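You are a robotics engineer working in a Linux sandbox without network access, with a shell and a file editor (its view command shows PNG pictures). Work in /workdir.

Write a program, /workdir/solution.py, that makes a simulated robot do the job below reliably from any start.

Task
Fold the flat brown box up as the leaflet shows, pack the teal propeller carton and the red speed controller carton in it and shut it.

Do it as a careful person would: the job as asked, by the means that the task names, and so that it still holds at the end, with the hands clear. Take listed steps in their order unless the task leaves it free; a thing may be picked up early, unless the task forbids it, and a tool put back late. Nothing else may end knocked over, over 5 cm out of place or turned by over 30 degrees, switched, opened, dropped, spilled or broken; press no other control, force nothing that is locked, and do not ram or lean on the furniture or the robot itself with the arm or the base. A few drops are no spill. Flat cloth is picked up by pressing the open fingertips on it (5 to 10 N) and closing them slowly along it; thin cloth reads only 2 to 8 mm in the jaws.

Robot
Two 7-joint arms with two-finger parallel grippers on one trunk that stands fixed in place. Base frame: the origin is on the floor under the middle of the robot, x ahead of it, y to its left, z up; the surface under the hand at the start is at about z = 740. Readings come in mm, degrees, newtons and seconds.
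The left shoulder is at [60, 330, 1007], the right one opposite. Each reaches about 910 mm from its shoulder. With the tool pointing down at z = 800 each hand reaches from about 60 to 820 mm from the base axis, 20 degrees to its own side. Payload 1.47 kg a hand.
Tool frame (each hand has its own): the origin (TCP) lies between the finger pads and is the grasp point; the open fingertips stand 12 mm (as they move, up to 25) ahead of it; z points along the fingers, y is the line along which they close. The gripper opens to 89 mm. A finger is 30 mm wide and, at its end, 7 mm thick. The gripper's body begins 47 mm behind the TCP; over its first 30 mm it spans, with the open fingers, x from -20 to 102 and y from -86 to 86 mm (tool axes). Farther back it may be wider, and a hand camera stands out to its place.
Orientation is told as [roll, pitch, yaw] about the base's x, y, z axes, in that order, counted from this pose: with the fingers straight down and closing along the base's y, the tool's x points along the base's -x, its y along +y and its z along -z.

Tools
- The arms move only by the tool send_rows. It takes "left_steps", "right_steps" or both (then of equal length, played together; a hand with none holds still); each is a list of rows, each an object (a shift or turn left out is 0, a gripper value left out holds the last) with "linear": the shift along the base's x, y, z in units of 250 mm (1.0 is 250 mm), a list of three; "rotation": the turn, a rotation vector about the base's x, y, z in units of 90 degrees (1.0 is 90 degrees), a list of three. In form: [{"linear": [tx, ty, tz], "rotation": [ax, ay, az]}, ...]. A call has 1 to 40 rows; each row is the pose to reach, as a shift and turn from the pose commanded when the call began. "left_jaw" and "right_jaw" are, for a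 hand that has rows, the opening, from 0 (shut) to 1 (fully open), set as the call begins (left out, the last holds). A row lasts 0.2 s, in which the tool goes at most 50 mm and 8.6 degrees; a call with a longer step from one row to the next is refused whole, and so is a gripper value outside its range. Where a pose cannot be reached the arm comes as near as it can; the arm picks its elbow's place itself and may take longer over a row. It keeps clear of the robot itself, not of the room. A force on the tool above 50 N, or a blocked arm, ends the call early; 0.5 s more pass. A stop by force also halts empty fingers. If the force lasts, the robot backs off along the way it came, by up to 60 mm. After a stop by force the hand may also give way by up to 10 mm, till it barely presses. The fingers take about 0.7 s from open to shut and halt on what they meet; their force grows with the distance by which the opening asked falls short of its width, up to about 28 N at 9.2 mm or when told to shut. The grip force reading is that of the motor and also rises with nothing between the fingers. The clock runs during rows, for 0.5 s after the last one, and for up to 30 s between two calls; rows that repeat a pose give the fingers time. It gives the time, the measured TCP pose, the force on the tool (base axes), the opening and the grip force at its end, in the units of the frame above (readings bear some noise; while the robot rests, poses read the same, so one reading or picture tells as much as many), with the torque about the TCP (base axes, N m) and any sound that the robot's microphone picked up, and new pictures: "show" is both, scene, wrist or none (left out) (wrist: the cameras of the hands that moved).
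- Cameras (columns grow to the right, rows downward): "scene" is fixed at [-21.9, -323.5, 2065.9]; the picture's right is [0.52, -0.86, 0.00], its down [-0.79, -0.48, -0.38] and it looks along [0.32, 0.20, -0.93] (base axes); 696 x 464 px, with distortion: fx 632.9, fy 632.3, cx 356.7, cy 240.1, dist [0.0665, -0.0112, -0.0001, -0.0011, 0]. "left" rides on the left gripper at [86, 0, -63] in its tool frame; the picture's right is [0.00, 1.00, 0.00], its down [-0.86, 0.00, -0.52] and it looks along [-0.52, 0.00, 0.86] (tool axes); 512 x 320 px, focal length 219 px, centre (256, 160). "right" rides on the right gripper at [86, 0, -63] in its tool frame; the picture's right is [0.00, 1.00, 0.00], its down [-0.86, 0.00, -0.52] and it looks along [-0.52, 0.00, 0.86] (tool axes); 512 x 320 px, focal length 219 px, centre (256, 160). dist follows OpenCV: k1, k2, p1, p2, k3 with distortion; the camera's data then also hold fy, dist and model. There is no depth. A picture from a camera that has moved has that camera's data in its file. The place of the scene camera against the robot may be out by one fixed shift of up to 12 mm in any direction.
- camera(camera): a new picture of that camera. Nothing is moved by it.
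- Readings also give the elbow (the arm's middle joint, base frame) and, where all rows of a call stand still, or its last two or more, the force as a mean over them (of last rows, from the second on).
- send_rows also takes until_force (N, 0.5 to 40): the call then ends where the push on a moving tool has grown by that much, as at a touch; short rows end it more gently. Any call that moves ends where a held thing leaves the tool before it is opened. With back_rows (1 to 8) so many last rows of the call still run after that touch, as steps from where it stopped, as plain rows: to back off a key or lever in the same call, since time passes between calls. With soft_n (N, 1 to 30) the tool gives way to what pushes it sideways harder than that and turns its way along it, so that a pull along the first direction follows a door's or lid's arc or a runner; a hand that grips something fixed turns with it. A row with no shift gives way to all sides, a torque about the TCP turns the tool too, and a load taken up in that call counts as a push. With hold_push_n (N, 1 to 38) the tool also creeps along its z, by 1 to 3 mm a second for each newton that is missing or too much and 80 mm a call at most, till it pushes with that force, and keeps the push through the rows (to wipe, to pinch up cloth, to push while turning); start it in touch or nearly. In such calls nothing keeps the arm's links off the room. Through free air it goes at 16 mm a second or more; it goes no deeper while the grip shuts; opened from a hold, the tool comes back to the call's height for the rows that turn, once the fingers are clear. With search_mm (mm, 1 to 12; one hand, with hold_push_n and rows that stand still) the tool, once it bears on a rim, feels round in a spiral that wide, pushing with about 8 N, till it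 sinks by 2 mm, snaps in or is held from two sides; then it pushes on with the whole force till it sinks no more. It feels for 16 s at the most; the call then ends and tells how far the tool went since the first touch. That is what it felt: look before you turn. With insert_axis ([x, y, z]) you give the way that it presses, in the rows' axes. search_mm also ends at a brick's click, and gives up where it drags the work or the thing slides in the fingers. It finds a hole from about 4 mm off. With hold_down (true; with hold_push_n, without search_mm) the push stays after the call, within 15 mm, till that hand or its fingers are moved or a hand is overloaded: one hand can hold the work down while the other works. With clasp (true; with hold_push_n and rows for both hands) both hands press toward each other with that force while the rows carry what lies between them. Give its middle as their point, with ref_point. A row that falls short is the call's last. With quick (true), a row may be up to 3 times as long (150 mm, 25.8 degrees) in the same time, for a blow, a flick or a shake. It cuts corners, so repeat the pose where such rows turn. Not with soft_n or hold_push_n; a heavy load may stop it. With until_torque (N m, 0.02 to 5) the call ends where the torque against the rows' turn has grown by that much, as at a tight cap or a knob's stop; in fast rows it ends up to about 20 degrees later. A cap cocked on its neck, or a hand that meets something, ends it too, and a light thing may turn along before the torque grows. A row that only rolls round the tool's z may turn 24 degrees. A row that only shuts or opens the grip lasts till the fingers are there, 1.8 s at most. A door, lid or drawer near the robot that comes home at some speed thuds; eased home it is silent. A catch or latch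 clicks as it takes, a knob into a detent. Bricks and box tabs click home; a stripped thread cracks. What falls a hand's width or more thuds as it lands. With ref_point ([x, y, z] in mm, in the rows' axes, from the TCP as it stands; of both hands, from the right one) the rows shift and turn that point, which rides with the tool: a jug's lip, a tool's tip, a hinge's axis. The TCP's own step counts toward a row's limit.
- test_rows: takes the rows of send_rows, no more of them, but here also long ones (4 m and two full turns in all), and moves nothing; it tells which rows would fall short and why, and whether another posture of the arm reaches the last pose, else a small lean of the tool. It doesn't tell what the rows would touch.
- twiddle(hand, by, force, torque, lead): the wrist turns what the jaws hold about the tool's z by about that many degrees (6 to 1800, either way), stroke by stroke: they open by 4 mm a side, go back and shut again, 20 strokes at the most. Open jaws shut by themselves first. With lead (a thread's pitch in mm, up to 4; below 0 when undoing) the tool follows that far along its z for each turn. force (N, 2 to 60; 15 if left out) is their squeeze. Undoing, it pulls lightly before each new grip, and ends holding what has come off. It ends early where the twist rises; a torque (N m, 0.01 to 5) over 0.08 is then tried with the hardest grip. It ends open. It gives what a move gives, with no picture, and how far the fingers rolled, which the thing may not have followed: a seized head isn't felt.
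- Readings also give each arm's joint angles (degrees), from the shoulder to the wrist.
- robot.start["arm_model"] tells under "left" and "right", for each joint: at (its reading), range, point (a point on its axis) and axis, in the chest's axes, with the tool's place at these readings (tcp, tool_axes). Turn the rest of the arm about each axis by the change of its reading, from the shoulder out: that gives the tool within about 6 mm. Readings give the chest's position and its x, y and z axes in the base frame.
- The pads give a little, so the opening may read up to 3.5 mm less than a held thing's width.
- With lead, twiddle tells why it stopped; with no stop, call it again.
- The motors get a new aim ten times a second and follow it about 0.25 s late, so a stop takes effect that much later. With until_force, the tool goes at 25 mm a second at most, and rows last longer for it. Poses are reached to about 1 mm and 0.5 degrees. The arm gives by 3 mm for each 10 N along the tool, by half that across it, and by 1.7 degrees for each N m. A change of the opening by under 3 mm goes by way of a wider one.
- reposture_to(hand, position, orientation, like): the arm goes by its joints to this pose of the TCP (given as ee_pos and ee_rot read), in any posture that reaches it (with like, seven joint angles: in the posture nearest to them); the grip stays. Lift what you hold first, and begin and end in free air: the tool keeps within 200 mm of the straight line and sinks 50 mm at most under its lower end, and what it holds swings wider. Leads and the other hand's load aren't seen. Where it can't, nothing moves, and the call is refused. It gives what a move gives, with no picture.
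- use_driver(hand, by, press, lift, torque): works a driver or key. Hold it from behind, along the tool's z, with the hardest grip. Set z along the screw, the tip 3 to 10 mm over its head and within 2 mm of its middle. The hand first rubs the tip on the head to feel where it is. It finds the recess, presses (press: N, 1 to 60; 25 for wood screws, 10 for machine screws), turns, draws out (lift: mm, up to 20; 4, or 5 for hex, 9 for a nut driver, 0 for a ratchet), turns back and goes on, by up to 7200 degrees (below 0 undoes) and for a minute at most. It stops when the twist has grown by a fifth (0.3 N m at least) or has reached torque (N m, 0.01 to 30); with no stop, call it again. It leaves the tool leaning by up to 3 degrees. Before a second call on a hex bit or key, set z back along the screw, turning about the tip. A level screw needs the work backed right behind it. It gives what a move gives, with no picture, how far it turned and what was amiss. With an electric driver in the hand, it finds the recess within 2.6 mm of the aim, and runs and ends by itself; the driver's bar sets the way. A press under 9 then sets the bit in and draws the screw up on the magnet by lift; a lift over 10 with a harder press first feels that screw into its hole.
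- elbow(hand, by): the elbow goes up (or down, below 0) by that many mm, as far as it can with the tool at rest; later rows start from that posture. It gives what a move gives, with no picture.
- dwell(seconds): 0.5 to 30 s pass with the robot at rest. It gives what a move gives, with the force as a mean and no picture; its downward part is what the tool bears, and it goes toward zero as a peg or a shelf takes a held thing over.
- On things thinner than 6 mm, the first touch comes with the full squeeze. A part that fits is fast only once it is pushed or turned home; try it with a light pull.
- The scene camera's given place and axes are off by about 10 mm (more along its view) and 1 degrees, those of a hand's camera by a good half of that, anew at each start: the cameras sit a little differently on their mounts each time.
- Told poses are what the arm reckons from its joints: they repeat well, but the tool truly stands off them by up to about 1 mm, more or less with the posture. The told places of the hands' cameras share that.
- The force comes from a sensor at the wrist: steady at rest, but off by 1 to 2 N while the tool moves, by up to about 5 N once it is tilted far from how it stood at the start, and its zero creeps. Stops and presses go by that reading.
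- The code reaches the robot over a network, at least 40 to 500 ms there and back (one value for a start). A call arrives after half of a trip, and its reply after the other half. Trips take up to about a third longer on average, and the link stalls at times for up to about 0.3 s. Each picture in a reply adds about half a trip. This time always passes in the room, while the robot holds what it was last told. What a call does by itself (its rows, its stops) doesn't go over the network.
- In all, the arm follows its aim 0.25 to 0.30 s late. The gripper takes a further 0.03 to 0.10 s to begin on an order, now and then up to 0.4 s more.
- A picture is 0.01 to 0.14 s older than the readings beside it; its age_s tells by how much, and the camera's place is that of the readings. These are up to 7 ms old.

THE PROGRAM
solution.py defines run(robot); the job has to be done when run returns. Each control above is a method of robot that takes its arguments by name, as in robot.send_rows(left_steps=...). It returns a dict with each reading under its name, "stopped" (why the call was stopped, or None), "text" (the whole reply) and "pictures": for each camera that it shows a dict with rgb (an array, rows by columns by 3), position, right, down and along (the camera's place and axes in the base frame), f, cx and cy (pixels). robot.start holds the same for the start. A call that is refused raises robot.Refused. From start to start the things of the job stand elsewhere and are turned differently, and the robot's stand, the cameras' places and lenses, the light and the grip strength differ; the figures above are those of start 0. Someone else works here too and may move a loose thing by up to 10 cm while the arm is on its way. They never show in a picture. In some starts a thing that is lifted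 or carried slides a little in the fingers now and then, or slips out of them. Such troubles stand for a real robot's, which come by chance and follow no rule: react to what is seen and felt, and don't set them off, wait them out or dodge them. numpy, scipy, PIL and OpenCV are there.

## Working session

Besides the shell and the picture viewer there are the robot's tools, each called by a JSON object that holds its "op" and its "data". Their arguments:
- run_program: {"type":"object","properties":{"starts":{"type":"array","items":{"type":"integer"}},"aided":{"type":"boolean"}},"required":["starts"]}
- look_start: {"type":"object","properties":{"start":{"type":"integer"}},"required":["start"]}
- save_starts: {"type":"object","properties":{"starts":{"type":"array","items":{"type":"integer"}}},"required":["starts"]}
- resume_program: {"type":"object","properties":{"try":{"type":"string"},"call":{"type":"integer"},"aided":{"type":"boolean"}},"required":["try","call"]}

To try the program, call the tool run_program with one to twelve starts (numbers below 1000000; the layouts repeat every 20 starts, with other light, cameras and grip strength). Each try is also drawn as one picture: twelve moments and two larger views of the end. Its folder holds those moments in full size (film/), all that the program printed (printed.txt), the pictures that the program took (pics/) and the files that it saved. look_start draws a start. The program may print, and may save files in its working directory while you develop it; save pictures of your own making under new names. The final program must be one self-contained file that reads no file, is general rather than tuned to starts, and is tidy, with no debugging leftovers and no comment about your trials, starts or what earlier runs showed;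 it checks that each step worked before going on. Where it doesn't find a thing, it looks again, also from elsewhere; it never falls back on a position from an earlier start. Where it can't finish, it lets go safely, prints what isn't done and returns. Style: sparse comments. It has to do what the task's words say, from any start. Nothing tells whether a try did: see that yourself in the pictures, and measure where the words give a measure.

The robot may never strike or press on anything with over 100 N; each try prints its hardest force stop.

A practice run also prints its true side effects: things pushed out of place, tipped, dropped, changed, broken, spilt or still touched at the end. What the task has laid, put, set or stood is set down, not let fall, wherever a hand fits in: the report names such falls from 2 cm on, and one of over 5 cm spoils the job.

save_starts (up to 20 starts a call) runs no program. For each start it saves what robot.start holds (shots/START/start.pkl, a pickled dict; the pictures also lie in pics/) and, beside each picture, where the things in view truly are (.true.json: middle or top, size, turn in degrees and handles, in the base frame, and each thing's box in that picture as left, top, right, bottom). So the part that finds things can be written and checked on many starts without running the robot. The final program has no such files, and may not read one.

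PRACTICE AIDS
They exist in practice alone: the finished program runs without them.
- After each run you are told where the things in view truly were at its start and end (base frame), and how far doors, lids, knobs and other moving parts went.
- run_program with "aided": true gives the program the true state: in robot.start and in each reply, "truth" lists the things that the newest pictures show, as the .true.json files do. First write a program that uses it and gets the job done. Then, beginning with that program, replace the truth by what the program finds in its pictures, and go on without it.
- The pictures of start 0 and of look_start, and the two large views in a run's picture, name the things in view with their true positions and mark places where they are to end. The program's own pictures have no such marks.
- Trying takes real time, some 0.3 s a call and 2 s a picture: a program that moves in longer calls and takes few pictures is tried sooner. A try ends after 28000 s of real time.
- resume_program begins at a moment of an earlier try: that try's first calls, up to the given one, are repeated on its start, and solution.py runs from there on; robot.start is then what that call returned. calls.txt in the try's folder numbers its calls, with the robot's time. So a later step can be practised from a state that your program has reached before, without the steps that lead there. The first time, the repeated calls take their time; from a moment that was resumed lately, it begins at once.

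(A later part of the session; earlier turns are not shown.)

{"op": "run_program", "data": {"starts": [44,41,42,43,45], "aided": true}}

```text
start 44: the program ran to its end; ended at 648 s after 416 calls; force stops 6, the hardest at 50 N; side effects: none; picture: runs/066_start44/film.png
truly, at the start (base frame, mm): flat brown box middle [411.0, 163.0, 741.0], turned 7.0 degrees; teal propeller carton middle [511.0, -212.0, 750.0], turned -48.0 degrees; flat brown box inside top [411.0, 165.0, 743.0], turned 7.0 degrees; red speed controller carton middle [391.0, -289.0, 750.0], turned 107.0 degrees; flat brown box front wall middle [423.0, 63.0, 741.0], turned to -0.0 degrees (shut 90.0, open 0.0); flat brown box right side middle [522.0, 176.0, 741.0], turned to 0.0 degrees (shut 90.0, open 0.0); flat brown box wall top middle [426.0, 35.0, 741.0], turned to -0.0 degrees (shut 90.0, open 0.0); flat brown box right front ear middle [533.0, 74.0, 741.0], turned to -0.0 degrees (shut 90.0, open 0.0); flat brown box back wall middle [400.0, 264.0, 741.0], turned to -0.0 degrees (shut 90.0, open 0.0); flat brown box inner wall middle [429.0, 8.0, 741.0], turned to -0.0 degrees (shut 90.0, open 0.0); flat brown box left side middle [301.0, 150.0, 741.0], turned to 0.0 degrees (shut 90.0, open 0.0); flat brown box right back ear middle [510.0, 276.0, 741.0], turned to 0.0 degrees (shut 90.0, open 0.0); flat brown box left front ear middle [313.0, 49.0, 741.0], turned to -0.0 degrees (shut 90.0, open 0.0); flat brown box left back ear middle [289.0, 251.0, 741.0], turned to 0.0 degrees (shut 90.0, open 0.0); flat brown box lid middle [389.0, 359.0, 741.0], turned to 0.0 degrees (shut 90.0, open 0.0); flat brown box right lid wing middle [488.0, 374.0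, 741.0], turned to 0.0 degrees (shut 90.0, open 0.0)
truly, at the end (base frame, mm): flat brown box middle [390.0, 91.0, 741.0], turned -4.0 degrees; teal propeller carton middle [511.0, -212.0, 750.0], turned -48.0 degrees; flat brown box inside top [390.0, 92.0, 743.0], turned -4.0 degrees; flat brown box inner wall middle [382.0, -27.0, 790.0], turned to 41.8 degrees (shut 90.0, open 0.0); flat brown box wall top middle [382.0, -32.0, 764.0], turned to 41.6 degrees (shut 90.0, open 0.0); flat brown box left back ear middle [331.0, 166.0, 770.0], turned to 93.2 degrees (shut 90.0, open 0.0); flat brown box right back ear middle [457.0, 159.0, 770.0], turned to 92.5 degrees (shut 90.0, open 0.0); flat brown box left front ear middle [324.0, 23.0, 770.0], turned to 93.7 degrees (shut 90.0, open 0.0); flat brown box right front ear middle [446.0, 16.0, 770.0], turned to 94.3 degrees (shut 90.0, open 0.0); flat brown box front wall middle [383.0, -8.0, 751.0], turned to 23.2 degrees (shut 90.0, open 0.0); flat brown box left side middle [300.0, 96.0, 766.0], turned to 81.5 degrees (shut 90.0, open 0.0); flat brown box right side middle [480.0, 85.0, 766.0], turned to 81.6 degrees (shut 90.0, open 0.0); flat brown box back wall middle [396.0, 192.0, 742.0], turned to 0.0 degrees (shut 90.0, open 0.0); flat brown box lid middle [402.0, 288.0, 742.0], turned to -0.0 degrees (shut 90.0, open 0.0); flat brown box left lid wing middle [302.0, 297.0, 742.0], turned to 0.0 degrees (shut 90.0, open 0.0); flat brown box right lid wing middle [503.0, 284.0, 742.0], turned to 0.0 degrees (shut 90.0, open 0.0)
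truly, parts that move: flat brown box front wall turns from 90 (shut) to 0 (open) degrees: -0 at the start, -0.2 to 91.2 on the way, 23.2 at the end; flat brown box right side turns from 90 (shut) to 0 (open) degrees: 0 at the start, -0.1 to 160.4 on the way, 81.6 at the end; flat brown box wall top turns from 90 (shut) to 0 (open) degrees: -0 at the start, -0 to 70.1 on the way, 41.6 at the end; flat brown box right front ear turns from 90 (shut) to 0 (open) degrees: -0 at the start, -76.2 to 172.1 on the way, 94.3 at the end; flat brown box back wall turns from 90 (shut) to 0 (open) degrees: -0 at the start, -0 to 0.4 on the way, 0 at the end; flat brown box inner wall turns from 90 (shut) to 0 (open) degrees: -0 at the start, -0 to 136 on the way, 41.8 at the end; flat brown box left side turns from 90 (shut) to 0 (open) degrees: 0 at the start, -0.1 to 160.1 on the way, 81.5 at the end; flat brown box right back ear turns from 90 (shut) to 0 (open) degrees: 0 at the start, -76.2 to 172 on the way, 92.5 at the end

start 41: the program ran to its end; ended at 916 s after 558 calls; force stops 1, the hardest at 50 N; side effects: none; picture: runs/066_start41/film.png
truly, at the start (base frame, mm): flat brown box middle [425.0, 166.0, 741.0], turned -159.0 degrees; teal propeller carton middle [442.0, -257.0, 750.0], turned 1.0 degrees; flat brown box inside top [426.0, 165.0, 743.0], turned -159.0 degrees; red speed controller carton middle [346.0, -147.0, 750.0], turned 86.0 degrees; flat brown box left side middle [530.0, 205.0, 741.0], turned to 0.0 degrees (shut 90.0, open 0.0); flat brown box left front ear middle [494.0, 301.0, 741.0], turned to -0.0 degrees (shut 90.0, open 0.0); flat brown box front wall middle [390.0, 261.0, 741.0], turned to -0.0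 degrees (shut 90.0, open 0.0); flat brown box wall top middle [380.0, 287.0, 741.0], turned to -0.0 degrees (shut 90.0, open 0.0); flat brown box left back ear middle [565.0, 111.0, 741.0], turned to 0.0 degrees (shut 90.0, open 0.0); flat brown box inner wall middle [371.0, 313.0, 741.0], turned to 0.0 degrees (shut 90.0, open 0.0); flat brown box back wall middle [461.0, 72.0, 741.0], turned to -0.0 degrees (shut 90.0, open 0.0); flat brown box right side middle [321.0, 127.0, 741.0], turned to 0.0 degrees (shut 90.0, open 0.0); flat brown box right front ear middle [286.0, 223.0, 741.0], turned to -0.0 degrees (shut 90.0, open 0.0); flat brown box right lid wing middle [401.0, -57.0, 741.0], turned to 0.0 degrees (shut 90.0, open 0.0); flat brown box lid flap middle [527.0, -104.0, 741.0], turned to 0.0 degrees (shut 90.0, open 0.0); flat brown box right back ear middle [357.0, 33.0, 741.0], turned to 0.0 degrees (shut 90.0, open 0.0)
truly, at the end (base frame, mm): flat brown box middle [439.0, 224.0, 741.0], turned 180.0 degrees; flat brown box inside top [439.0, 223.0, 743.0], turned 180.0 degrees; flat brown box back wall middle [439.0, 147.0, 766.0], turned to 87.5 degrees (shut 90.0, open 0.0); flat brown box right back ear middle [380.0, 152.0, 766.0], turned to 91.0 degrees (shut 90.0, open 0.0); flat brown box left back ear middle [499.0, 151.0, 766.0], turned to 91.0 degrees (shut 90.0, open 0.0); flat brown box lid middle [439.0, 217.0, 791.0], turned to 91.8 degrees (shut 90.0, open 0.0); flat brown box wall top middle [440.0, 298.0, 791.0], turned to 77.2 degrees (shut 90.0, open 0.0); flat brown box front wall middle [440.0, 301.0, 766.0], turned to 89.6 degrees (shut 90.0, open 0.0); flat brown box lid flap middle [440.0, 290.0, 772.0], turned to 87.8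 degrees (shut 90.0, open 0.0); flat brown box inner wall middle [440.0, 294.0, 768.0], turned to 101.8 degrees (shut 90.0, open 0.0); flat brown box right lid wing middle [358.0, 221.0, 773.0], turned to 92.8 degrees (shut 90.0, open 0.0); flat brown box left lid wing middle [520.0, 220.0, 773.0], turned to 93.4 degrees (shut 90.0, open 0.0); flat brown box right front ear middle [382.0, 298.0, 766.0], turned to 89.6 degrees (shut 90.0, open 0.0); flat brown box left front ear middle [497.0, 298.0, 766.0], turned to 89.6 degrees (shut 90.0, open 0.0); flat brown box right side middle [353.0, 224.0, 766.0], turned to 89.1 degrees (shut 90.0, open 0.0); flat brown box left side middle [526.0, 224.0, 766.0], turned to 89.1 degrees (shut 90.0, open 0.0)
truly, parts that move: flat brown box left side turns from 90 (shut) to 0 (open) degrees: 0 at the start, 0 to 159.9 on the way, 89.1 at the end; flat brown box left front ear turns from 90 (shut) to 0 (open) degrees: -0 at the start, -74 to 172.1 on the way, 89.6 at the end; flat brown box front wall turns from 90 (shut) to 0 (open) degrees: -0 at the start, -0.2 to 91.1 on the way, 89.6 at the end; flat brown box wall top turns from 90 (shut) to 0 (open) degrees: -0 at the start, -0 to 80.3 on the way, 77.2 at the end; flat brown box left back ear turns from 90 (shut) to 0 (open) degrees: 0 at the start, -74 to 172.1 on the way, 91 at the end; flat brown box inner wall turns from 90 (shut) to 0 (open) degrees: 0 at the start, 0 to 124.1 on the way, 101.8 at the end; flat brown box back wall turns from 90 (shut) to 0 (open) degrees: -0 at the start, -0 to 90.6 on the way, 87.5 at the end; flat brown box right side turns from 90 (shut) to 0 (open) degrees: 0 at the start, -0.1 to 160.5 on the way, 89.1 at the end

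start 42: the program ran to its end; ended at 816 s after 461 calls; force stops 1, the hardest at 50 N; side effects: none; picture: runs/066_start42/film.png
truly, at the start (base frame, mm): flat brown box middle [416.0, 276.0, 741.0], turned 169.0 degrees; teal propeller carton middle [351.0, -167.0, 750.0], turned -170.0 degrees; flat brown box inside top [415.0, 274.0, 743.0], turned 169.0 degrees; red speed controller carton middle [511.0, -147.0, 750.0], turned 169.0 degrees; flat brown box left side middle [525.0, 254.0, 741.0], turned to 0.0 degrees (shut 90.0, open 0.0); flat brown box back wall middle [395.0, 177.0, 741.0], turned to -0.0 degrees (shut 90.0, open 0.0); flat brown box front wall middle [436.0, 375.0, 741.0], turned to -0.0 degrees (shut 90.0, open 0.0); flat brown box lid flap middle [358.0, -7.0, 741.0], turned to 0.0 degrees (shut 90.0, open 0.0); flat brown box right side middle [307.0, 298.0, 741.0], turned to 0.0 degrees (shut 90.0, open 0.0); flat brown box wall top middle [441.0, 403.0, 741.0], turned to -0.0 degrees (shut 90.0, open 0.0); flat brown box left back ear middle [504.0, 155.0, 741.0], turned to 0.0 degrees (shut 90.0, open 0.0); flat brown box left front ear middle [545.0, 354.0, 741.0], turned to -0.0 degrees (shut 90.0, open 0.0); flat brown box inner wall middle [447.0, 430.0, 741.0], turned to 0.0 degrees (shut 90.0, open 0.0); flat brown box right back ear middle [287.0, 199.0, 741.0], turned to 0.0 degrees (shut 90.0, open 0.0); flat brown box right front ear middle [327.0, 398.0, 741.0], turned to -0.0 degrees (shut 90.0, open 0.0); flat brown box lid middle [376.0, 83.0, 741.0], turned to 0.0 degrees (shut 90.0, open 0.0)
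truly, at the end (base frame, mm): flat brown box middle [411.0, 234.0, 741.0], turned 180.0 degrees; flat brown box inside top [411.0, 233.0, 743.0], turned 180.0 degrees; flat brown box back wall middle [411.0, 157.0, 766.0], turned to 87.7 degrees (shut 90.0, open 0.0); flat brown box right back ear middle [351.0, 162.0, 766.0], turned to 91.7 degrees (shut 90.0, open 0.0); flat brown box left back ear middle [470.0, 162.0, 766.0], turned to 91.8 degrees (shut 90.0, open 0.0); flat brown box wall top middle [412.0, 308.0, 791.0], turned to 77.8 degrees (shut 90.0, open 0.0); flat brown box lid middle [411.0, 228.0, 791.0], turned to 91.8 degrees (shut 90.0, open 0.0); flat brown box front wall middle [412.0, 311.0, 766.0], turned to 89.6 degrees (shut 90.0, open 0.0); flat brown box lid flap middle [412.0, 300.0, 772.0], turned to 87.9 degrees (shut 90.0, open 0.0); flat brown box left front ear middle [469.0, 307.0, 766.0], turned to 89.6 degrees (shut 90.0, open 0.0); flat brown box inner wall middle [412.0, 304.0, 768.0], turned to 101.2 degrees (shut 90.0, open 0.0); flat brown box right lid wing middle [329.0, 231.0, 773.0], turned to 89.2 degrees (shut 90.0, open 0.0); flat brown box left lid wing middle [492.0, 230.0, 773.0], turned to 92.6 degrees (shut 90.0, open 0.0); flat brown box right front ear middle [354.0, 308.0, 766.0], turned to 89.6 degrees (shut 90.0, open 0.0); flat brown box right side middle [324.0, 235.0, 766.0], turned to 89.1 degrees (shut 90.0, open 0.0); flat brown box left side middle [498.0, 234.0, 766.0], turned to 89.1 degrees (shut 90.0, open 0.0)
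truly, parts that move: flat brown box left side turns from 90 (shut) to 0 (open) degrees: 0 at the start, -0.1 to 160.3 on the way, 89.1 at the end; flat brown box back wall turns from 90 (shut) to 0 (open) degrees: -0 at the start, -0 to 90.6 on the way, 87.7 at the end; flat brown box front wall turns from 90 (shut) to 0 (open) degrees: -0 at the start, -0.2 to 91.5 on the way, 89.6 at the end; flat brown box lid flap turns from 90 (shut) to 0 (open) degrees: 0 at the start, -0.9 to 133 on the way, 87.9 at the end; flat brown box right side turns from 90 (shut) to 0 (open) degrees: 0 at the start, 0 to 160.4 on the way, 89.1 at the end; flat brown box wall top turns from 90 (shut) to 0 (open) degrees: -0 at the start, -0 to 80.4 on the way, 77.8 at the end; flat brown box left back ear turns from 90 (shut) to 0 (open) degrees: 0 at the start, -75.5 to 172 on the way, 91.8 at the end; flat brown box left front ear turns from 90 (shut) to 0 (open) degrees: -0 at the start, -75.6 to 172 on the way, 89.6 at the end

start 43: the program ran to its end; ended at 889 s after 539 calls; force stops 0; side effects: none; picture: runs/066_start43/film.png
truly, at the start (base frame, mm): flat brown box middle [541.0, 257.0, 741.0], turned 156.0 degrees; teal propeller carton middle [591.0, -156.0, 750.0], turned 140.0 degrees; flat brown box inside top [540.0, 256.0, 743.0], turned 156.0 degrees; red speed controller carton middle [475.0, -171.0, 750.0], turned 8.0 degrees; flat brown box right back ear middle [398.0, 211.0, 741.0], turned to 0.0 degrees (shut 90.0, open 0.0); flat brown box lid flap middle [423.0, -6.0, 741.0], turned to 0.0 degrees (shut 90.0, open 0.0); flat brown box back wall middle [499.0, 165.0, 741.0], turned to -0.0 degrees (shut 90.0, open 0.0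); flat brown box right lid wing middle [367.0, 116.0, 741.0], turned to 0.0 degrees (shut 90.0, open 0.0); flat brown box right side middle [439.0, 303.0, 741.0], turned to 0.0 degrees (shut 90.0, open 0.0); flat brown box lid middle [460.0, 77.0, 741.0], turned to 0.0 degrees (shut 90.0, open 0.0); flat brown box left lid wing middle [551.0, 33.0, 741.0], turned to 0.0 degrees (shut 90.0, open 0.0); flat brown box left back ear middle [601.0, 120.0, 741.0], turned to 0.0 degrees (shut 90.0, open 0.0); flat brown box right front ear middle [481.0, 396.0, 741.0], turned to -0.0 degrees (shut 90.0, open 0.0); flat brown box front wall middle [582.0, 350.0, 741.0], turned to -0.0 degrees (shut 90.0, open 0.0); flat brown box left side middle [642.0, 212.0, 741.0], turned to 0.0 degrees (shut 90.0, open 0.0); flat brown box wall top middle [593.0, 375.0, 741.0], turned to -0.0 degrees (shut 90.0, open 0.0)
truly, at the end (base frame, mm): flat brown box middle [505.0, 188.0, 741.0], turned 178.0 degrees; teal propeller carton middle [617.0, -190.0, 750.0], turned 141.0 degrees; flat brown box inside top [505.0, 186.0, 743.0], turned 178.0 degrees; red speed controller carton middle [480.0, -205.0, 750.0], turned 9.0 degrees; flat brown box right lid wing middle [398.0, -7.0, 762.0], turned to 0.3 degrees (shut 90.0, open 0.0); flat brown box lid middle [498.0, -8.0, 761.0], turned to -0.2 degrees (shut 90.0, open 0.0); flat brown box left lid wing middle [580.0, -11.0, 780.0], turned to 92.0 degrees (shut 90.0, open 0.0); flat brown box lid flap middle [495.0, -94.0, 786.0], turned to 29.8 degrees (shut 90.0, open 0.0); flat brown box left back ear middle [562.0, 115.0, 767.0], turned to 94.8 degrees (shut 90.0, open 0.0); flat brown box right back ear middle [443.0, 118.0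, 767.0], turned to 93.5 degrees (shut 90.0, open 0.0); flat brown box back wall middle [502.0, 87.0, 746.0], turned to 9.7 degrees (shut 90.0, open 0.0); flat brown box left side middle [592.0, 184.0, 766.0], turned to 88.7 degrees (shut 90.0, open 0.0); flat brown box right side middle [418.0, 191.0, 766.0], turned to 88.7 degrees (shut 90.0, open 0.0); flat brown box wall top middle [508.0, 261.0, 791.0], turned to 78.6 degrees (shut 90.0, open 0.0); flat brown box inner wall middle [508.0, 257.0, 768.0], turned to 100.4 degrees (shut 90.0, open 0.0); flat brown box front wall middle [508.0, 264.0, 766.0], turned to 89.5 degrees (shut 90.0, open 0.0)
truly, parts that move: flat brown box right back ear turns from 90 (shut) to 0 (open) degrees: 0 at the start, -76.5 to 172.1 on the way, 93.5 at the end; flat brown box lid flap turns from 90 (shut) to 0 (open) degrees: 0 at the start, -1 to 64.7 on the way, 29.8 at the end; flat brown box back wall turns from 90 (shut) to 0 (open) degrees: -0 at the start, -0 to 86.4 on the way, 9.7 at the end; flat brown box right lid wing turns from 90 (shut) to 0 (open) degrees: 0 at the start, -0.1 to 0.4 on the way, 0.3 at the end; flat brown box right side turns from 90 (shut) to 0 (open) degrees: 0 at the start, -0.2 to 160.4 on the way, 88.7 at the end; flat brown box lid turns from 90 (shut) to 0 (open) degrees: 0 at the start, -0.8 to 5.1 on the way, -0.2 at the end; flat brown box left lid wing turns from 90 (shut) to 0 (open) degrees: 0 at the start, 0 to 172 on the way, 92 at the end; flat brown box left back ear turns from 90 (shut) to 0 (open) degrees: 0 at the start, -74.4 to 172.1 on the way, 94.8 at the end

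start 45: the program ran to its end; ended at 483 s after 312 calls; force stops 1, the hardest at 50 N; side effects: none; picture: runs/066_start45/film.png
truly, at the start (base frame, mm): flat brown box middle [624.0, 290.0, 741.0], turned -179.0 degrees; teal propeller carton middle [616.0, -267.0, 750.0], turned -167.0 degrees; flat brown box inside top [624.0, 289.0, 743.0], turned -179.0 degrees; red speed controller carton middle [628.0, -143.0, 750.0], turned -115.0 degrees; flat brown box right side middle [513.0, 288.0, 741.0], turned to 0.0 degrees (shut 90.0, open 0.0); flat brown box right back ear middle [515.0, 187.0, 741.0], turned to 0.0 degrees (shut 90.0, open 0.0); flat brown box right front ear middle [511.0, 390.0, 741.0], turned to -0.0 degrees (shut 90.0, open 0.0); flat brown box back wall middle [626.0, 189.0, 741.0], turned to -0.0 degrees (shut 90.0, open 0.0); flat brown box right lid wing middle [528.0, 88.0, 741.0], turned to 0.0 degrees (shut 90.0, open 0.0); flat brown box front wall middle [622.0, 392.0, 741.0], turned to -0.0 degrees (shut 90.0, open 0.0); flat brown box lid middle [628.0, 93.0, 741.0], turned to 0.0 degrees (shut 90.0, open 0.0); flat brown box wall top middle [621.0, 419.0, 741.0], turned to -0.0 degrees (shut 90.0, open 0.0); flat brown box inner wall middle [620.0, 447.0, 741.0], turned to 0.0 degrees (shut 90.0, open 0.0); flat brown box left side middle [735.0, 293.0, 741.0], turned to 0.0 degrees (shut 90.0, open 0.0); flat brown box left back ear middle [737.0, 192.0, 741.0], turned to 0.0 degrees (shut 90.0, open 0.0); flat brown box lid flap middle [630.0, 2.0, 741.0], turned to 0.0 degrees (shut 90.0, open 0.0)
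truly, at the end (base frame, mm): flat brown box middle [564.0, 145.0, 741.0], turned 177.0 degrees; teal propeller carton middle [616.0, -267.0, 750.0], turned -167.0 degrees; flat brown box inside top [564.0, 144.0, 743.0], turned 177.0 degrees; red speed controller carton middle [507.0, -344.0, 750.0], turned -115.0 degrees; flat brown box left back ear middle [663.0, 45.0, 765.0], turned to -37.3 degrees (shut 90.0, open 0.0); flat brown box left side middle [652.0, 140.0, 766.0], turned to 86.0 degrees (shut 90.0, open 0.0); flat brown box left lid wing middle [653.0, -60.0, 742.0], turned to 0.7 degrees (shut 90.0, open 0.0); flat brown box back wall middle [558.0, 44.0, 741.0], turned to 0.0 degrees (shut 90.0, open 0.0); flat brown box right front ear middle [506.0, 220.0, 771.0], turned to 94.0 degrees (shut 90.0, open 0.0); flat brown box left front ear middle [627.0, 214.0, 768.0], turned to 93.2 degrees (shut 90.0, open 0.0); flat brown box lid middle [553.0, -52.0, 741.0], turned to -0.0 degrees (shut 90.0, open 0.0); flat brown box right side middle [473.0, 151.0, 766.0], turned to 79.3 degrees (shut 90.0, open 0.0); flat brown box front wall middle [570.0, 247.0, 742.0], turned to 0.2 degrees (shut 90.0, open 0.0); flat brown box wall top middle [571.0, 274.0, 742.0], turned to 0.0 degrees (shut 90.0, open 0.0); flat brown box inner wall middle [573.0, 302.0, 742.0], turned to -0.0 degrees (shut 90.0, open 0.0); flat brown box right back ear middle [457.0, 53.0, 763.0], turned to -24.0 degrees (shut 90.0, open 0.0)
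truly, parts that move: flat brown box right side turns from 90 (shut) to 0 (open) degrees: 0 at the start, -0.6 to 150.6 on the way, 79.3 at the end; flat brown box right back ear turns from 90 (shut) to 0 (open) degrees: 0 at the start, -40.2 to 0.9 on the way, -24 at the end; flat brown box right front ear turns from 90 (shut) to 0 (open) degrees: -0 at the start, -40.2 to 172.1 on the way, 94 at the end; flat brown box back wall turns from 90 (shut) to 0 (open) degrees: -0 at the start, -0 to 0.4 on the way, 0 at the end; flat brown box right lid wing turns from 90 (shut) to 0 (open) degrees: 0 at the start, 0 to 0 on the way, 0 at the end; flat brown box front wall turns from 90 (shut) to 0 (open) degrees: -0 at the start, -0 to 0.3 on the way, 0.2 at the end; flat brown box lid turns from 90 (shut) to 0 (open) degrees: 0 at the start, -0.3 to 0 on the way, -0 at the end; flat brown box wall top turns from 90 (shut) to 0 (open) degrees: -0 at the start, -0.1 to -0 on the way, 0 at the end
```

```bash
cd /workdir && python3 sum.py 5 | grep -v '^  File\|^Traceback\|^<run' | cut -c1-170; for d in $(ls -d runs/* | tail -5); do grep -E '^   see [0-9]+ . flat \[[^]]*\] [0-9.]+ \[([^] ]+ ){5}' $d/log.txt; done
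```

```text
== 066_start41 184 lines
21s place r [433.39843888 223.27636598 740.        ]  [-56.8 350.6 269.3] F [-0.0 -0.2 0.2]  box [-5.1 11.4] 0 
  ! 885s let_go [] stopped in row 3 (left hand): the force on the tool passed its limit at 50 N (the readings are from after the s
906s home l 0.9 stopped [0.6 -65.1 52.9] F [0.4 -0.1 0.8] sL=89 sR=89 lid=92 flap=88 box [1.4 -0.5] 0 
The box is folded, packed and shut.
edge 269.20601992924196 [(58, '[423.2 -2
{'view': 623, 'set_down': 612, 'stand_by': 626, 'ear': 618, 'pack': 613}{'pick': -349, 'park': -370}
   {'repost': 3, 'gripped': 4, 'down': 3, 'shoved': 3, 'eased': 6, 'hold': 6, 'preload': 6, 'swept': 5, 'ear': 4, 'wedge': 9, 'rolled': 1, 'flap': 1}
== 066_start42 174 lines
22s place r [405. 235. 740.]  [162.3 422.3 269.5] F [-0.4 -0.5 0.6]  box [-4.8 1.7] 0 
734s down r 49.1 13.1 stopped [-34.6 0.3 18.9] F [-0.5 -0.5 0.2]  box [0.2 -1.3] 0 
736s down r 49.1 12.5 stopped [-34.4 0.2 18.3] F [-0.3 -0.6 0.0]  box [0.2 -1.3] 0 
  ! 784s let_go [] stopped in row 3 (left hand): the force on the tool passed its limit at 50 N (the readings are from after the s
805s home l 2.0 stopped [0.4 -64.4 54.0] F [0.0 0.4 2.0] lid=92 flap=88 box [0.8 -1.5] 1 
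The box is folded, packed and shut.
edge 217.62013959699158 [(58, '[377.2 -1
{'view': 615, 'stand_by': 614, 'ear': 606, 'pack': 606, 'set_down': 604}{}
   {'repost': 2, 'shoved': 3, 'eased': 6, 'hold': 6, 'preload': 6, 'swept': 5, 'ear': 4, 'wedge': 10, 'rolled': 1, 'flap': 1, 'gripped': 2, 'down': 3}
== 066_start43 216 lines
22s place r [468.52732879 191.47267121 740.        ]  [199.1 379.8 269.1] F [-1.1 -1.8 -0.9]  box [-6.5 4.1] 0 
Stopped: a lid wing could not be folded up. Not done: fold the lid's wings and flap, pack the cartons, shut the lid.
edge 371.31536822795465 [(58, '[385.2 -8
{'stand_by': 645, 'ear': 639}{}
   {'repost': 2, 'gripped': 2, 'down': 2, 'shoved': 4, 'eased': 7, 'hold': 7, 'preload': 11, 'swept': 7, 'ear': 4, 'wedge': 11, 'rolled': 1, 'flap': 1}
== 066_start44 205 lines
20s place r [356.00799809  95.         740.        ]  [52.7 -346.1 269.5] F [-0.7 -0.1 0.5]  box [3.1 -5.9] 1 
   see 14 l flat [365.7 96.4 0.2] 0.6 [5.4 -6.7 -11.0 -0.1 -0.1 -0.2] err [-1.8 2.4 -0.1]
  ! 178s pry [] stopped in row 2 (right hand): the force on the tool passed its limit at 50 N (the readings are from after the sto
  ! 185s pry [] stopped in row 5 (right hand): the force on the tool passed its limit at 50 N (the readings are from after the sto
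  ! 191s pry [] stopped in row 5 (right hand): the force on the tool passed its limit at 50 N (the readings are from after the sto
  ! 198s pry [] stopped in row 7 (right hand): the force on the tool passed its limit at 50 N (the readings are from after the sto
   see 18 l one side [381.4 94.6 -3.2] 14.3 [0.0 12.5] err [-11.8 2.0 -0.1]
   see 19 l one side [381.4 94.6 -3.3] 14.5 [0.0 12.9] err [-11.4 2.1 -0.1]
  ! 394s roll [] stopped in row 3 (left hand): the force on the tool passed its limit at 50 N (the readings are from after the sto
  ! 539s roll [] stopped in row 16 (right hand): the force on the tool passed its limit at 50 N (the readings are from after the s
Stopped: the inner wall's tabs did not click into the base. Not done: raise and lock the front wall, raise the back wall, fold the lid's wings and flap, pack the cartons,
edge 267.34554285152313 [(58, '[341.7 -2
{}{'view': -357}
   {'repost': 3, 'shoved': 2, 'eased': 12, 'hold': 6, 'preload': 3, 'swept': 2, 'ear': 4, 'rolled': 4, 'wedge': 58}
== 066_start45 117 lines
22s place r [509.62998173 149.16627055 740.        ]  [-14.5 459.4 269.5] F [0.1 -0.4 -0.4]  box [2.6 -0.7] 0 
  ! 384s pry [] stopped in row 5 (right hand): the force on the tool passed its limit at 50 N (the readings are from after the sto
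  ! 474s ear ['right hand out of reach, approached as far as the arm can: row 6 (row 6: the arm is stretched; short by 22.0 mm and
  ! 475s ear ['right hand out of reach, approached as far as the arm can: row 1 (row 1: the arm is stretched; short by 28.0 mm and
475s fly r [29.5, 71.4, 6.6, 25.0, -6.4, 83.8, 125.7] [692.45733388  50.85773617 780.45863987]  [118.3 99.1 80.2] F [-0.0 -0.1 0.1]  H [-2.7 -0.3 30.8
Stopped: the right hand did not get to its place. Not done: turn the ears in, raise and lock the front wall, raise the back wall, fold the lid's wings and flap, pack the 
  ! 482s give_up ['right hand out of reach, approached as far as the arm can: row 1 (row 1: the arm is stretched; short by 5.0 mm 
edge 420.1382369591831 [(58, '[382.5 -20
{'ear': 648, 'give_up': 649}{'view': -348, 'pick': -353, 'make_room': -396, 'set_down': -411}
   {'repost': 4, 'gripped': 1, 'down': 1, 'shoved': 2, 'eased': 6, 'hold': 5, 'preload': 5, 'swept': 2, 'ear': 2}
   see 14 r flat [433.9 224.2 0.2] 0.4 [-2.4 -0.3 7.0 -0.4 -0.2 0.2] err [-1.2 0.8 0.0]
   see 18 l flat [434.8 224.2 0.1] 0.3 [10.5 -1.0 7.3 0.1 -0.4 -0.1] err [-0.4 0.8 -0.0]
   see 11 r flat [407.4 231.8 0.1] 0.4 [3.7 4.4 -0.3 -0.2 0.3 0.3] err [-0.3 1.2 0.1]
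   see 15 l flat [408.9 233.4 0.2] 0.3 [-0.8 2.6 -20.6 -0.3 -0.7 -0.3] err [0.4 -0.4 0.2]
   see 18 r flat [464.4 190.0 -0.1] 0.4 [0.1 -2.0 -7.3 -0.9 0.2 0.5] err [0.2 0.0 -0.1]
   see 22 l flat [465.6 191.4 0.0] 0.4 [-0.8 2.2 10.8 0.1 0.4 -0.3] err [1.6 -1.4 0.0]
   see 10 r flat [368.0 95.5 0.3] 0.4 [1.7 -2.6 7.3 -0.0 0.3 -0.5] err [0.1 1.5 -0.1]
   see 14 l flat [365.7 96.4 0.2] 0.6 [5.4 -6.7 -11.0 -0.1 -0.1 -0.2] err [-1.8 2.4 -0.1]
   see 13 r flat [511.8 148.5 -0.0] 0.4 [6.0 -4.6 -3.8 -0.2 -0.5 0.1] err [-0.8 -0.5 -0.1]
   see 17 l flat [511.5 147.5 -0.1] 0.3 [-2.3 -1.1 -4.0 0.0 0.3 -0.2] err [-0.3 0.5 -0.2]
```

```bash
cd /workdir && sed -n 18,125p runs/066_start44/log.txt | cut -c1-190
```

```text
   see 10 r flat [375.8 102.7 -0.1] 20.3 [8.1 8.2] err [7.2 8.7 -0.4]
   see 10 r flat [368.0 95.5 0.3] 0.4 [1.7 -2.6 7.3 -0.0 0.3 -0.5] err [0.1 1.5 -0.1]
   see 14 l flat [359.3 91.8 0.1] 25.0 [8.2 8.4] err [-7.7 -2.3 -0.3]
   see 14 l flat [365.7 96.4 0.2] 0.6 [5.4 -6.7 -11.0 -0.1 -0.1 -0.2] err [-1.8 2.4 -0.1]
112s edge l 264.0  [25.8 228.4 177.3] F [0.3 0.1 -0.5]  box [2.3 -2.4] 0 
   see 15 l flat [366.0 96.5 0.2] 40.0 [15.1 18.1] err [-1.4 2.5 -0.2]
125s touch r 4.6  [-0.7 -15.3 4.6] F [-1.9 -0.8 4.7]  box [2.0 -1.5] 0 
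130s eased r 3  [-0.3 -15.2 3.3] F [-1.6 -1.2 30.6]  box [2.0 -1.5] 0 
130s hold r  [-0.3 -15.2 3.3] F [-1.6 -1.2 30.6]  box [2.0 -1.5] 0 
   see 16 l flat [366.5 96.9 0.2] 35.3 [14.7 15.7] err [-1.2 1.9 -0.1]
138s bench l 1.1  [126.2 9.0 3.3] F [-0.3 1.0 3.8]  H [-1.3 -1.4 30.4] [-1.1 -28.1 24.3] box [1.5 -1.9] 0 
142s preload l -11.7 13.0 2  [114.8 9.7 7.5] F [13.0 -0.4 0.5] sR=5 H [-2.2 -1.3 31.1] [-1.4 -28.0 24.2] box [1.5 -1.9] 1 
143s arc l 6 12.8  [113.8 9.9 12.8] F [13.0 -0.8 -0.7] sR=11 H [-2.3 -1.3 31.3] [-1.8 -27.9 24.2] box [1.5 -1.9] 1 
145s arc l 15 11.9  [111.5 10.2 20.4] F [12.4 -0.3 -0.3] sR=20 H [-2.5 -0.5 30.9] [-2.1 -27.9 24.2] box [0.5 -1.9] 1 
147s arc l 30 10.8  [104.7 10.4 32.0] F [10.9 2.0 2.8] sR=35 H [-2.6 -0.4 30.7] [-2.2 -27.9 24.2] box [0.5 -1.9] 1 
149s arc l 52 9.2  [91.9 10.3 44.3] F [8.2 2.1 5.4] sR=57 H [-2.6 -0.2 30.7] [-2.2 -27.9 24.2] box [0.5 -1.9] 1 
   see 17 l flat [365.5 97.3 0.6] 33.1 [14.9 14.9] err [-1.3 2.3 -0.1]
166s swept l 17.1  [30.7 29.3 17.0] F [7.0 4.1 14.6] sR=160 efR=-76 ebR=-76 H [-2.4 -0.3 30.6] [-1.3 -28.3 24.2] box [1.5 -2.3] 0 
170s back l  [106.8 29.3 81.4] F [0.1 0.1 -0.1] sR=86 efR=-36 ebR=-36 H [-2.4 -0.1 30.6] [-1.3 -28.3 24.2] box [1.5 -2.3] 0 
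176s bench l -1.2  [-122.9 9.8 -0.5] F [-0.4 2.5 4.8]  H [-2.5 -0.5 30.6] [-1.2 -28.3 24.2] box [1.5 -2.3] 0 
  ! 178s pry [] stopped in row 2 (right hand): the force on the tool passed its limit at 50 N (the readings are from after the stop); the commanded pose is now the measured one
184s eased r 4  [1.0 -16.8 2.6] F [-1.7 -1.9 30.3]  box [4.5 -2.4] 0 
  ! 185s pry [] stopped in row 5 (right hand): the force on the tool passed its limit at 50 N (the readings are from after the stop); the commanded pose is now the measured one
190s eased r 4  [3.1 -17.6 2.5] F [-1.1 -1.8 30.5]  box [8.5 -3.4] -1 
  ! 191s pry [] stopped in row 5 (right hand): the force on the tool passed its limit at 50 N (the readings are from after the stop); the commanded pose is now the measured one
196s eased r 4  [4.5 -18.0 2.7] F [-2.3 -2.0 31.3]  box [13.5 -4.4] -2 
  ! 198s pry [] stopped in row 7 (right hand): the force on the tool passed its limit at 50 N (the readings are from after the stop); the commanded pose is now the measured one
203s eased r 4  [10.6 -19.6 2.7] F [-1.5 -0.7 30.3]  box [23.5 -5.5] -3 
203s preload l -33.8 1.0 4  [-92.1 10.9 -0.2] F [-0.8 1.3 5.0]  H [-1.5 -0.7 30.3] [8.8 -33.6 23.0] box [23.5 -5.5] -3 
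205s arc l 6 10.6  [-88.8 12.1 4.3] F [-10.6 0.9 -1.4] sL=6 H [0.7 0.4 29.3] [10.3 -33.5 23.4] box [24.5 -5.6] -4 
207s arc l 15 11.8  [-86.1 12.7 11.6] F [-12.5 1.5 -1.7] sL=14 H [2.2 0.7 28.4] [11.4 -33.7 23.3] box [26.5 -5.6] -4 
209s arc l 30 14.0  [-80.1 12.5 23.3] F [-14.3 1.4 2.8] sL=30 H [3.3 0.8 27.9] [12.4 -33.8 23.2] box [27.5 -5.6] -4 
211s arc l 52 4.8  [-62.7 10.9 38.9] F [-5.3 0.8 1.7] sL=61 H [3.4 0.4 27.9] [12.4 -33.8 23.2] box [27.5 -5.6] -4 
   see 18 l one side [381.4 94.6 -3.2] 14.3 [0.0 12.5] err [-11.8 2.0 -0.1]
   see 19 l one side [381.4 94.6 -3.3] 14.5 [0.0 12.9] err [-11.4 2.1 -0.1]
   see 20 l one side [391.8 94.5 -3.3] 26.5 [11.0 11.3] err [-1.1 2.6 -0.1]
   see 21 l one side [391.9 93.0 -3.4] 28.4 [11.7 12.8] err [-0.5 0.9 -0.2]
238s swept l 14.9  [-28.1 30.1 17.6] F [-8.8 3.5 13.3] sL=160 efL=-75 ebL=-75 H [2.9 0.4 28.3] [-12.1 -30.4 23.2] box [1.2 -2.0] 0 
241s back l  [-106.9 30.5 80.8] F [0.3 0.3 -0.6] sL=86 efL=-36 ebL=-36 H [2.8 0.4 28.7] [-12.1 -30.4 23.2] box [1.2 -2.0] 0 
   see 22 l sides [391.6 93.2 -3.4] 28.1 [13.6 10.4] err [-1.3 2.2 -0.1]
250s ear1 l  [74.6 107.9 14.9] F [1.2 0.5 -0.4] sR=91 ebR=45 H [2.8 0.2 29.0] [-12.0 -30.7 23.2] box [1.5 -2.2] 0 
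258s ear l 9.4  [83.8 41.2 79.2] F [-0.1 0.3 -0.7] sR=86 ebR=93 H [2.8 0.3 29.2] [-12.1 -30.7 23.2] box [1.5 -2.2] 0 
   see 23 l sides [391.5 93.3 -3.4] 26.7 [12.8 10.7] err [-1.1 2.2 -0.2]
268s ear1 l  [-74.4 107.6 14.6] F [-0.5 1.0 -0.2] sL=91 ebL=42 H [2.0 0.1 28.8] [-12.0 -30.9 23.2] box [1.7 -2.2] 0 
276s ear l 9.4  [-84.0 41.2 79.2] F [-0.2 0.4 -0.4] sL=83 ebL=94 H [1.5 0.4 28.5] [-13.0 -30.5 23.0] box [0.6 -1.3] 0 
   see 24 r sides [388.5 92.0 -3.2] 23.1 [11.1 9.2] err [1.0 0.1 0.1]
292s touch l 4.3  [-1.0 39.7 4.4] F [-3.1 0.5 7.0]  box [-0.5 -0.0] 0 
297s eased l 3  [0.1 39.5 3.3] F [-1.7 0.6 32.8]  box [0.5 0.0] 0 
297s hold l  [0.1 39.5 3.3] F [-1.7 0.6 32.8]  box [0.5 0.0] 0 
   see 25 r sides [389.5 92.2 -3.4] 21.2 [12.5 6.1] err [0.5 0.2 0.0]
   see 26 r sides [389.5 92.4 -3.3] 20.7 [12.6 5.9] err [0.7 0.4 0.2]
308s ear1 r  [75.6 -107.0 16.2] F [1.1 -0.6 0.1] sR=92 efR=47 H [-1.4 0.2 32.5] [-1.0 51.5 24.4] box [-0.4 -0.4] 0 
316s ear r 10.1  [84.2 -40.7 80.7] F [-0.1 -0.2 0.0] sR=84 efR=95 H [-1.5 0.3 32.5] [-0.8 51.5 24.4] box [-0.4 -0.4] 0 
   see 27 r sides [389.8 91.9 -3.3] 18.7 [11.5 6.0] err [1.1 -0.0 0.1]
326s ear1 r  [-73.8 -107.2 15.5] F [-1.5 -0.5 -0.1] sL=92 efL=48 H [-1.2 -0.1 31.8] [-1.1 52.0 24.4] box [-0.9 0.1] 0 
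334s ear r 9.8  [-83.2 -40.4 81.1] F [-0.1 -0.0 0.3] sL=85 efL=94 H [-1.7 0.3 32.3] [-1.1 51.9 24.4] box [-0.8 -0.9] 0 
   see 28 r ears [390.2 92.2 -3.3] 18.9 [10.4 4.9] err [1.0 1.3 0.0]
344s bench r 0.9  [0.7 -165.6 3.1] F [-1.8 -1.0 6.1]  H [-1.5 0.2 32.7] [-1.4 51.6 24.4] box [-1.1 -1.3] 0 
346s preload r -6.0 12.9 0  [1.1 -158.4 3.0] F [0.0 -12.9 3.4]  H [-1.4 0.5 32.7] [-1.4 51.7 24.4] box [-1.2 -0.3] 0 
347s arc r 6 11.6  [0.8 -158.1 7.3] F [0.4 -11.6 0.5] top=2 in=2 H [-1.7 1.4 33.2] [-1.3 52.1 24.4] box [-1.2 -0.3] 0 
349s arc r 15 13.4  [1.0 -156.2 14.7] F [0.3 -13.5 1.7] top=6 in=6 H [-1.8 2.2 33.4] [-1.4 52.4 24.5] box [-1.2 -0.3] 0 
351s arc r 30 14.0  [1.1 -151.2 25.8] F [0.0 -14.0 3.9] top=14 in=14 H [-1.6 2.9 33.4] [-1.3 52.8 24.5] box [-1.2 0.7] 0 
354s arc r 65 12.2  [1.1 -127.7 48.0] F [-2.5 -8.1 9.9] top=11 in=57 H [-1.8 2.7 33.3] [-1.4 52.9 24.5] box [-1.2 0.7] 0 
   see 29 r ears [390.0 94.6 -3.4] 20.1 [11.2 4.7] err [0.5 1.6 0.0]
374s carried r  [0.3 -41.2 83.4] F [-0.4 -1.5 0.8] fw=86 top=8 in=40 H [-1.6 2.5 33.0] [-1.0 50.4 24.4] box [0.1 -1.6] 0 
377s rest r  [0.1 -140.8 113.2] F [-0.5 0.1 0.2] fw=41 top=3 in=26 H [-1.5 2.2 33.2] [-1.0 50.4 24.4] box [0.1 -1.6] 0 
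385s roll r -39 66  [0.5 -40.5 66.3] F [-0.1 -2.6 2.9] efL=102 efR=100 fw=91 top=16 in=61 H [-1.6 2.3 33.0] [-0.9 50.2 24.4] box [0.1 -1.6] 0 
386s roll r -43 57  [0.5 -41.7 58.9] F [-0.6 0.8 3.8] efL=94 efR=94 fw=89 in=74 H [-1.5 2.4 33.0] [-0.9 50.2 24.4] box [0.1 -1.6] 0 
387s roll r -46 49  [0.7 -45.0 50.8] F [-0.2 0.5 3.7] fw=86 in=91 H [-1.8 2.5 33.2] [-0.9 50.2 24.4] box [0.1 -1.6] 0 
389s roll r -45 42  [0.6 -44.8 43.4] F [-0.8 0.1 4.0] fw=89 in=103 H [-1.6 2.4 33.2] [-0.9 50.2 24.4] box [0.1 -1.6] 0 
390s roll r -43 34  [0.4 -42.4 34.9] F [-1.0 0.3 3.6] efL=92 efR=92 fw=91 in=114 H [-1.4 1.9 33.0] [-0.9 50.2 24.4] box [0.1 -1.6] 0 
391s roll r -46 24  [0.3 -43.0 28.7] F [-1.2 2.6 8.0] efL=90 efR=90 in=121 H [-1.6 1.9 32.9] [-0.9 50.2 24.4] box [0.1 -1.6] 0 
393s roll r -54 18  [0.5 -44.7 26.0] F [-0.4 9.9 9.6] top=22 H [-1.5 1.6 32.8] [-0.9 50.1 24.4] box [0.1 -1.6] 0 
  ! 394s roll [] stopped in row 3 (left hand): the force on the tool passed its limit at 50 N (the readings are from after the stop); the commanded pose is now the measured one
398s eased l 4  [0.4 36.7 2.4] F [-2.3 1.3 32.1] sR=86 top=20 in=123 box [0.2 -4.6] -1 
402s rolled r []  [-0.7 -41.7 118.1] F [-0.4 -0.2 0.0] fw=51 top=9 in=72 H [-1.9 1.6 31.2] [-0.2 49.6 23.4] box [0.2 -4.6] -1 
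   see 30 l front up [388.1 92.6 -3.5] 25.5 [12.9 9.4] err [-1.1 1.5 0.1]
421s touch l 4.3  [0.7 39.5 4.4] F [-3.1 0.8 7.1]  box [1.0 -1.5] -1 
426s eased l 3  [1.1 39.5 3.4] F [-1.4 -0.7 30.3]  box [2.0 -2.4] -1 
426s hold l  [1.1 39.5 3.4] F [-1.4 -0.7 30.3]  box [2.0 -2.4] -1 
436s roll r -65 60  [0.5 -65.2 60.5] F [-0.7 -0.8 1.4] fw=74 top=12 in=88 H [-1.1 0.0 30.1] [1.0 52.1 24.3] box [2.0 -2.4] -1 
438s roll r -50 56  [0.1 -50.5 56.4] F [0.3 -0.6 1.0] in=94 H [-1.3 -0.1 29.9] [1.0 52.1 24.3] box [2.0 -2.4] -1 
439s roll r -46 49  [-0.3 -46.0 49.5] F [-0.8 -0.5 1.7] top=14 in=102 H [-1.4 -0.1 29.9] [1.0 52.1 24.3] box [2.0 -2.4] -1 
440s roll r -45 42  [-0.1 -44.7 43.4] F [-1.4 0.0 3.5] sL=88 sR=88 fw=77 in=108 H [-1.2 -0.2 29.9] [1.0 52.1 24.3] box [2.0 -2.4] -1 
442s roll r -43 34  [0.5 -42.2 37.3] F [-0.7 -0.2 6.6] fw=80 in=112 H [-1.1 -0.3 29.8] [1.0 52.1 24.3] box [2.0 -2.4] -1 
443s roll r -46 24  [0.6 -42.9 27.4] F [-0.3 4.1 5.1] fw=86 in=123 H [-1.2 -0.4 29.9] [1.0 52.1 24.3] box [2.0 -2.4] -1 
444s roll r -54 18  [0.2 -48.5 20.4] F [0.9 8.2 0.9] fw=90 top=20 in=136 H [-1.3 -0.6 30.0] [1.0 52.1 24.3] box [2.0 -2.4] -1 
446s wedge r -58.3 18  [-0.0 -50.0 20.1] F [1.2 12.4 -0.7] sL=90 sR=90 top=22 H [-1.4 -2.0 30.0] [1.1 51.5 24.3] box [2.0 -2.4] -1 
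447s wedge r -58.3 15  [-0.2 -50.9 19.5] F [-0.2 10.4 4.3] top=24 H [-1.1 -2.1 29.8] [1.3 51.2 24.4] box [2.0 -2.4] -1 
448s wedge r -61.5 12  [-0.0 -52.4 18.4] F [-1.2 10.6 7.4] top=30 in=133 H [-1.1 -2.2 30.0] [1.3 51.1 24.4] box [2.1 -3.4] -1 
449s wedge r -65.2 12  [-0.2 -54.1 17.5] F [0.4 15.9 2.4] top=36 in=131 H [-0.9 -3.0 29.7] [1.2 50.8 24.4] box [2.1 -3.4] -1 
450s wedge r -63.2 9  [-0.1 -55.3 16.1] F [-1.2 10.5 8.0] top=41 in=129 H [-0.6 -3.2 29.3] [1.3 50.8 24.3] box [2.1 -3.4] -1 
451s wedge r -67.3 9  [-0.1 -57.0 13.5] F [0.7 14.6 2.4] top=48 in=126 H [-0.8 -3.8 29.7] [1.3 50.6 24.3] box [2.1 -3.4] -1 
452s wedge r -66.2 6  [-0.1 -57.8 12.5] F [-1.8 9.1 9.4] top=52 in=124 H [-0.8 -3.5 29.9] [1.3 50.5 24.3] box [1.1 -3.5] -1 
453s wedge r -71.9 6  [-0.1 -58.9 12.5] F [0.8 18.4 5.1]  H [0.1 -5.1 28.8] [1.4 49.6 24.4] box [1.2 -4.5] -1 
454s wedge r -69.9 3  [-0.1 -59.2 12.3] F [-2.6 13.5 12.8] top=54 in=122 H [0.5 -4.9 28.4] [1.3 49.5 24.4] box [1.2 -4.5] -1 
456s wedge r -72.6 0  [-0.1 -59.2 12.2] F [-2.0 16.4 15.0]  H [0.6 -5.1 28.5] [1.3 49.4 24.4] box [1.2 -4.5] -1 
457s wedge r -73.3 -3  [0.1 -59.1 11.9] F [-4.6 15.2 20.7] top=58 in=119 H [0.8 -5.2 28.4] [1.3 49.3 24.4] box [1.2 -4.5] -1 
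458s wedge r -76.5 -5  [0.2 -59.2 11.6] F [-4.5 18.9 22.8] top=62 in=116 H [0.7 -5.6 28.3] [1.3 49.3 24.4] box [1.2 -5.5] -1 
459s wedge r -77.1 -7  [0.3 -59.3 10.9] F [-4.3 19.3 25.5] top=68 in=109 H [0.8 -5.5 27.9] [1.3 49.2 24.4] box [1.2 -5.5] -1 
460s wedge r -78.0 -9  [0.4 -59.3 10.7] F [-6.2 18.7 28.7] top=70 in=108 H [0.9 -5.8 27.7] [1.3 49.1 24.4] box [1.2 -5.5] -1 
461s wedge r -80.3 -11  [0.5 -59.4 10.7] F [-5.4 21.4 30.8]  H [1.1 -6.0 27.6] [1.2 48.9 24.5] box [1.2 -5.5] -1 
462s wedge r -80.7 -13  [0.5 -59.5 10.7] F [-7.4 20.4 35.1]  H [1.1 -6.2 27.5] [1.2 48.8 24.5] box [1.2 -5.5] -1 
463s wedge r -83.2 -15  [0.7 -59.7 10.7] F [-6.7 23.1 37.4]  H [1.3 -6.3 27.5] [1.2 48.7 24.5] box [1.2 -5.5] -1 
464s wedge r -83.9 -17  [0.7 -59.8 10.8] F [-9.0 22.2 41.6]  H [1.5 -6.6 27.2] [1.2 48.6 24.5] box [1.2 -5.5] -1 
468s rolled r []  [0.7 -40.7 120.1] F [-0.5 -0.2 -0.2] sL=87 sR=87 fw=52 top=39 in=79 H [0.7 -6.0 28.3] [1.2 48.7 24.5] box [1.2 -5.5] -1 
   see 31 l front up [387.4 91.4 -3.6] 26.1 [12.8 9.1] err [-1.3 2.3 0.1]
488s touch l 4.5  [1.0 38.7 4.6] F [-3.1 0.0 6.7]  box [1.8 -2.3] 0 
```

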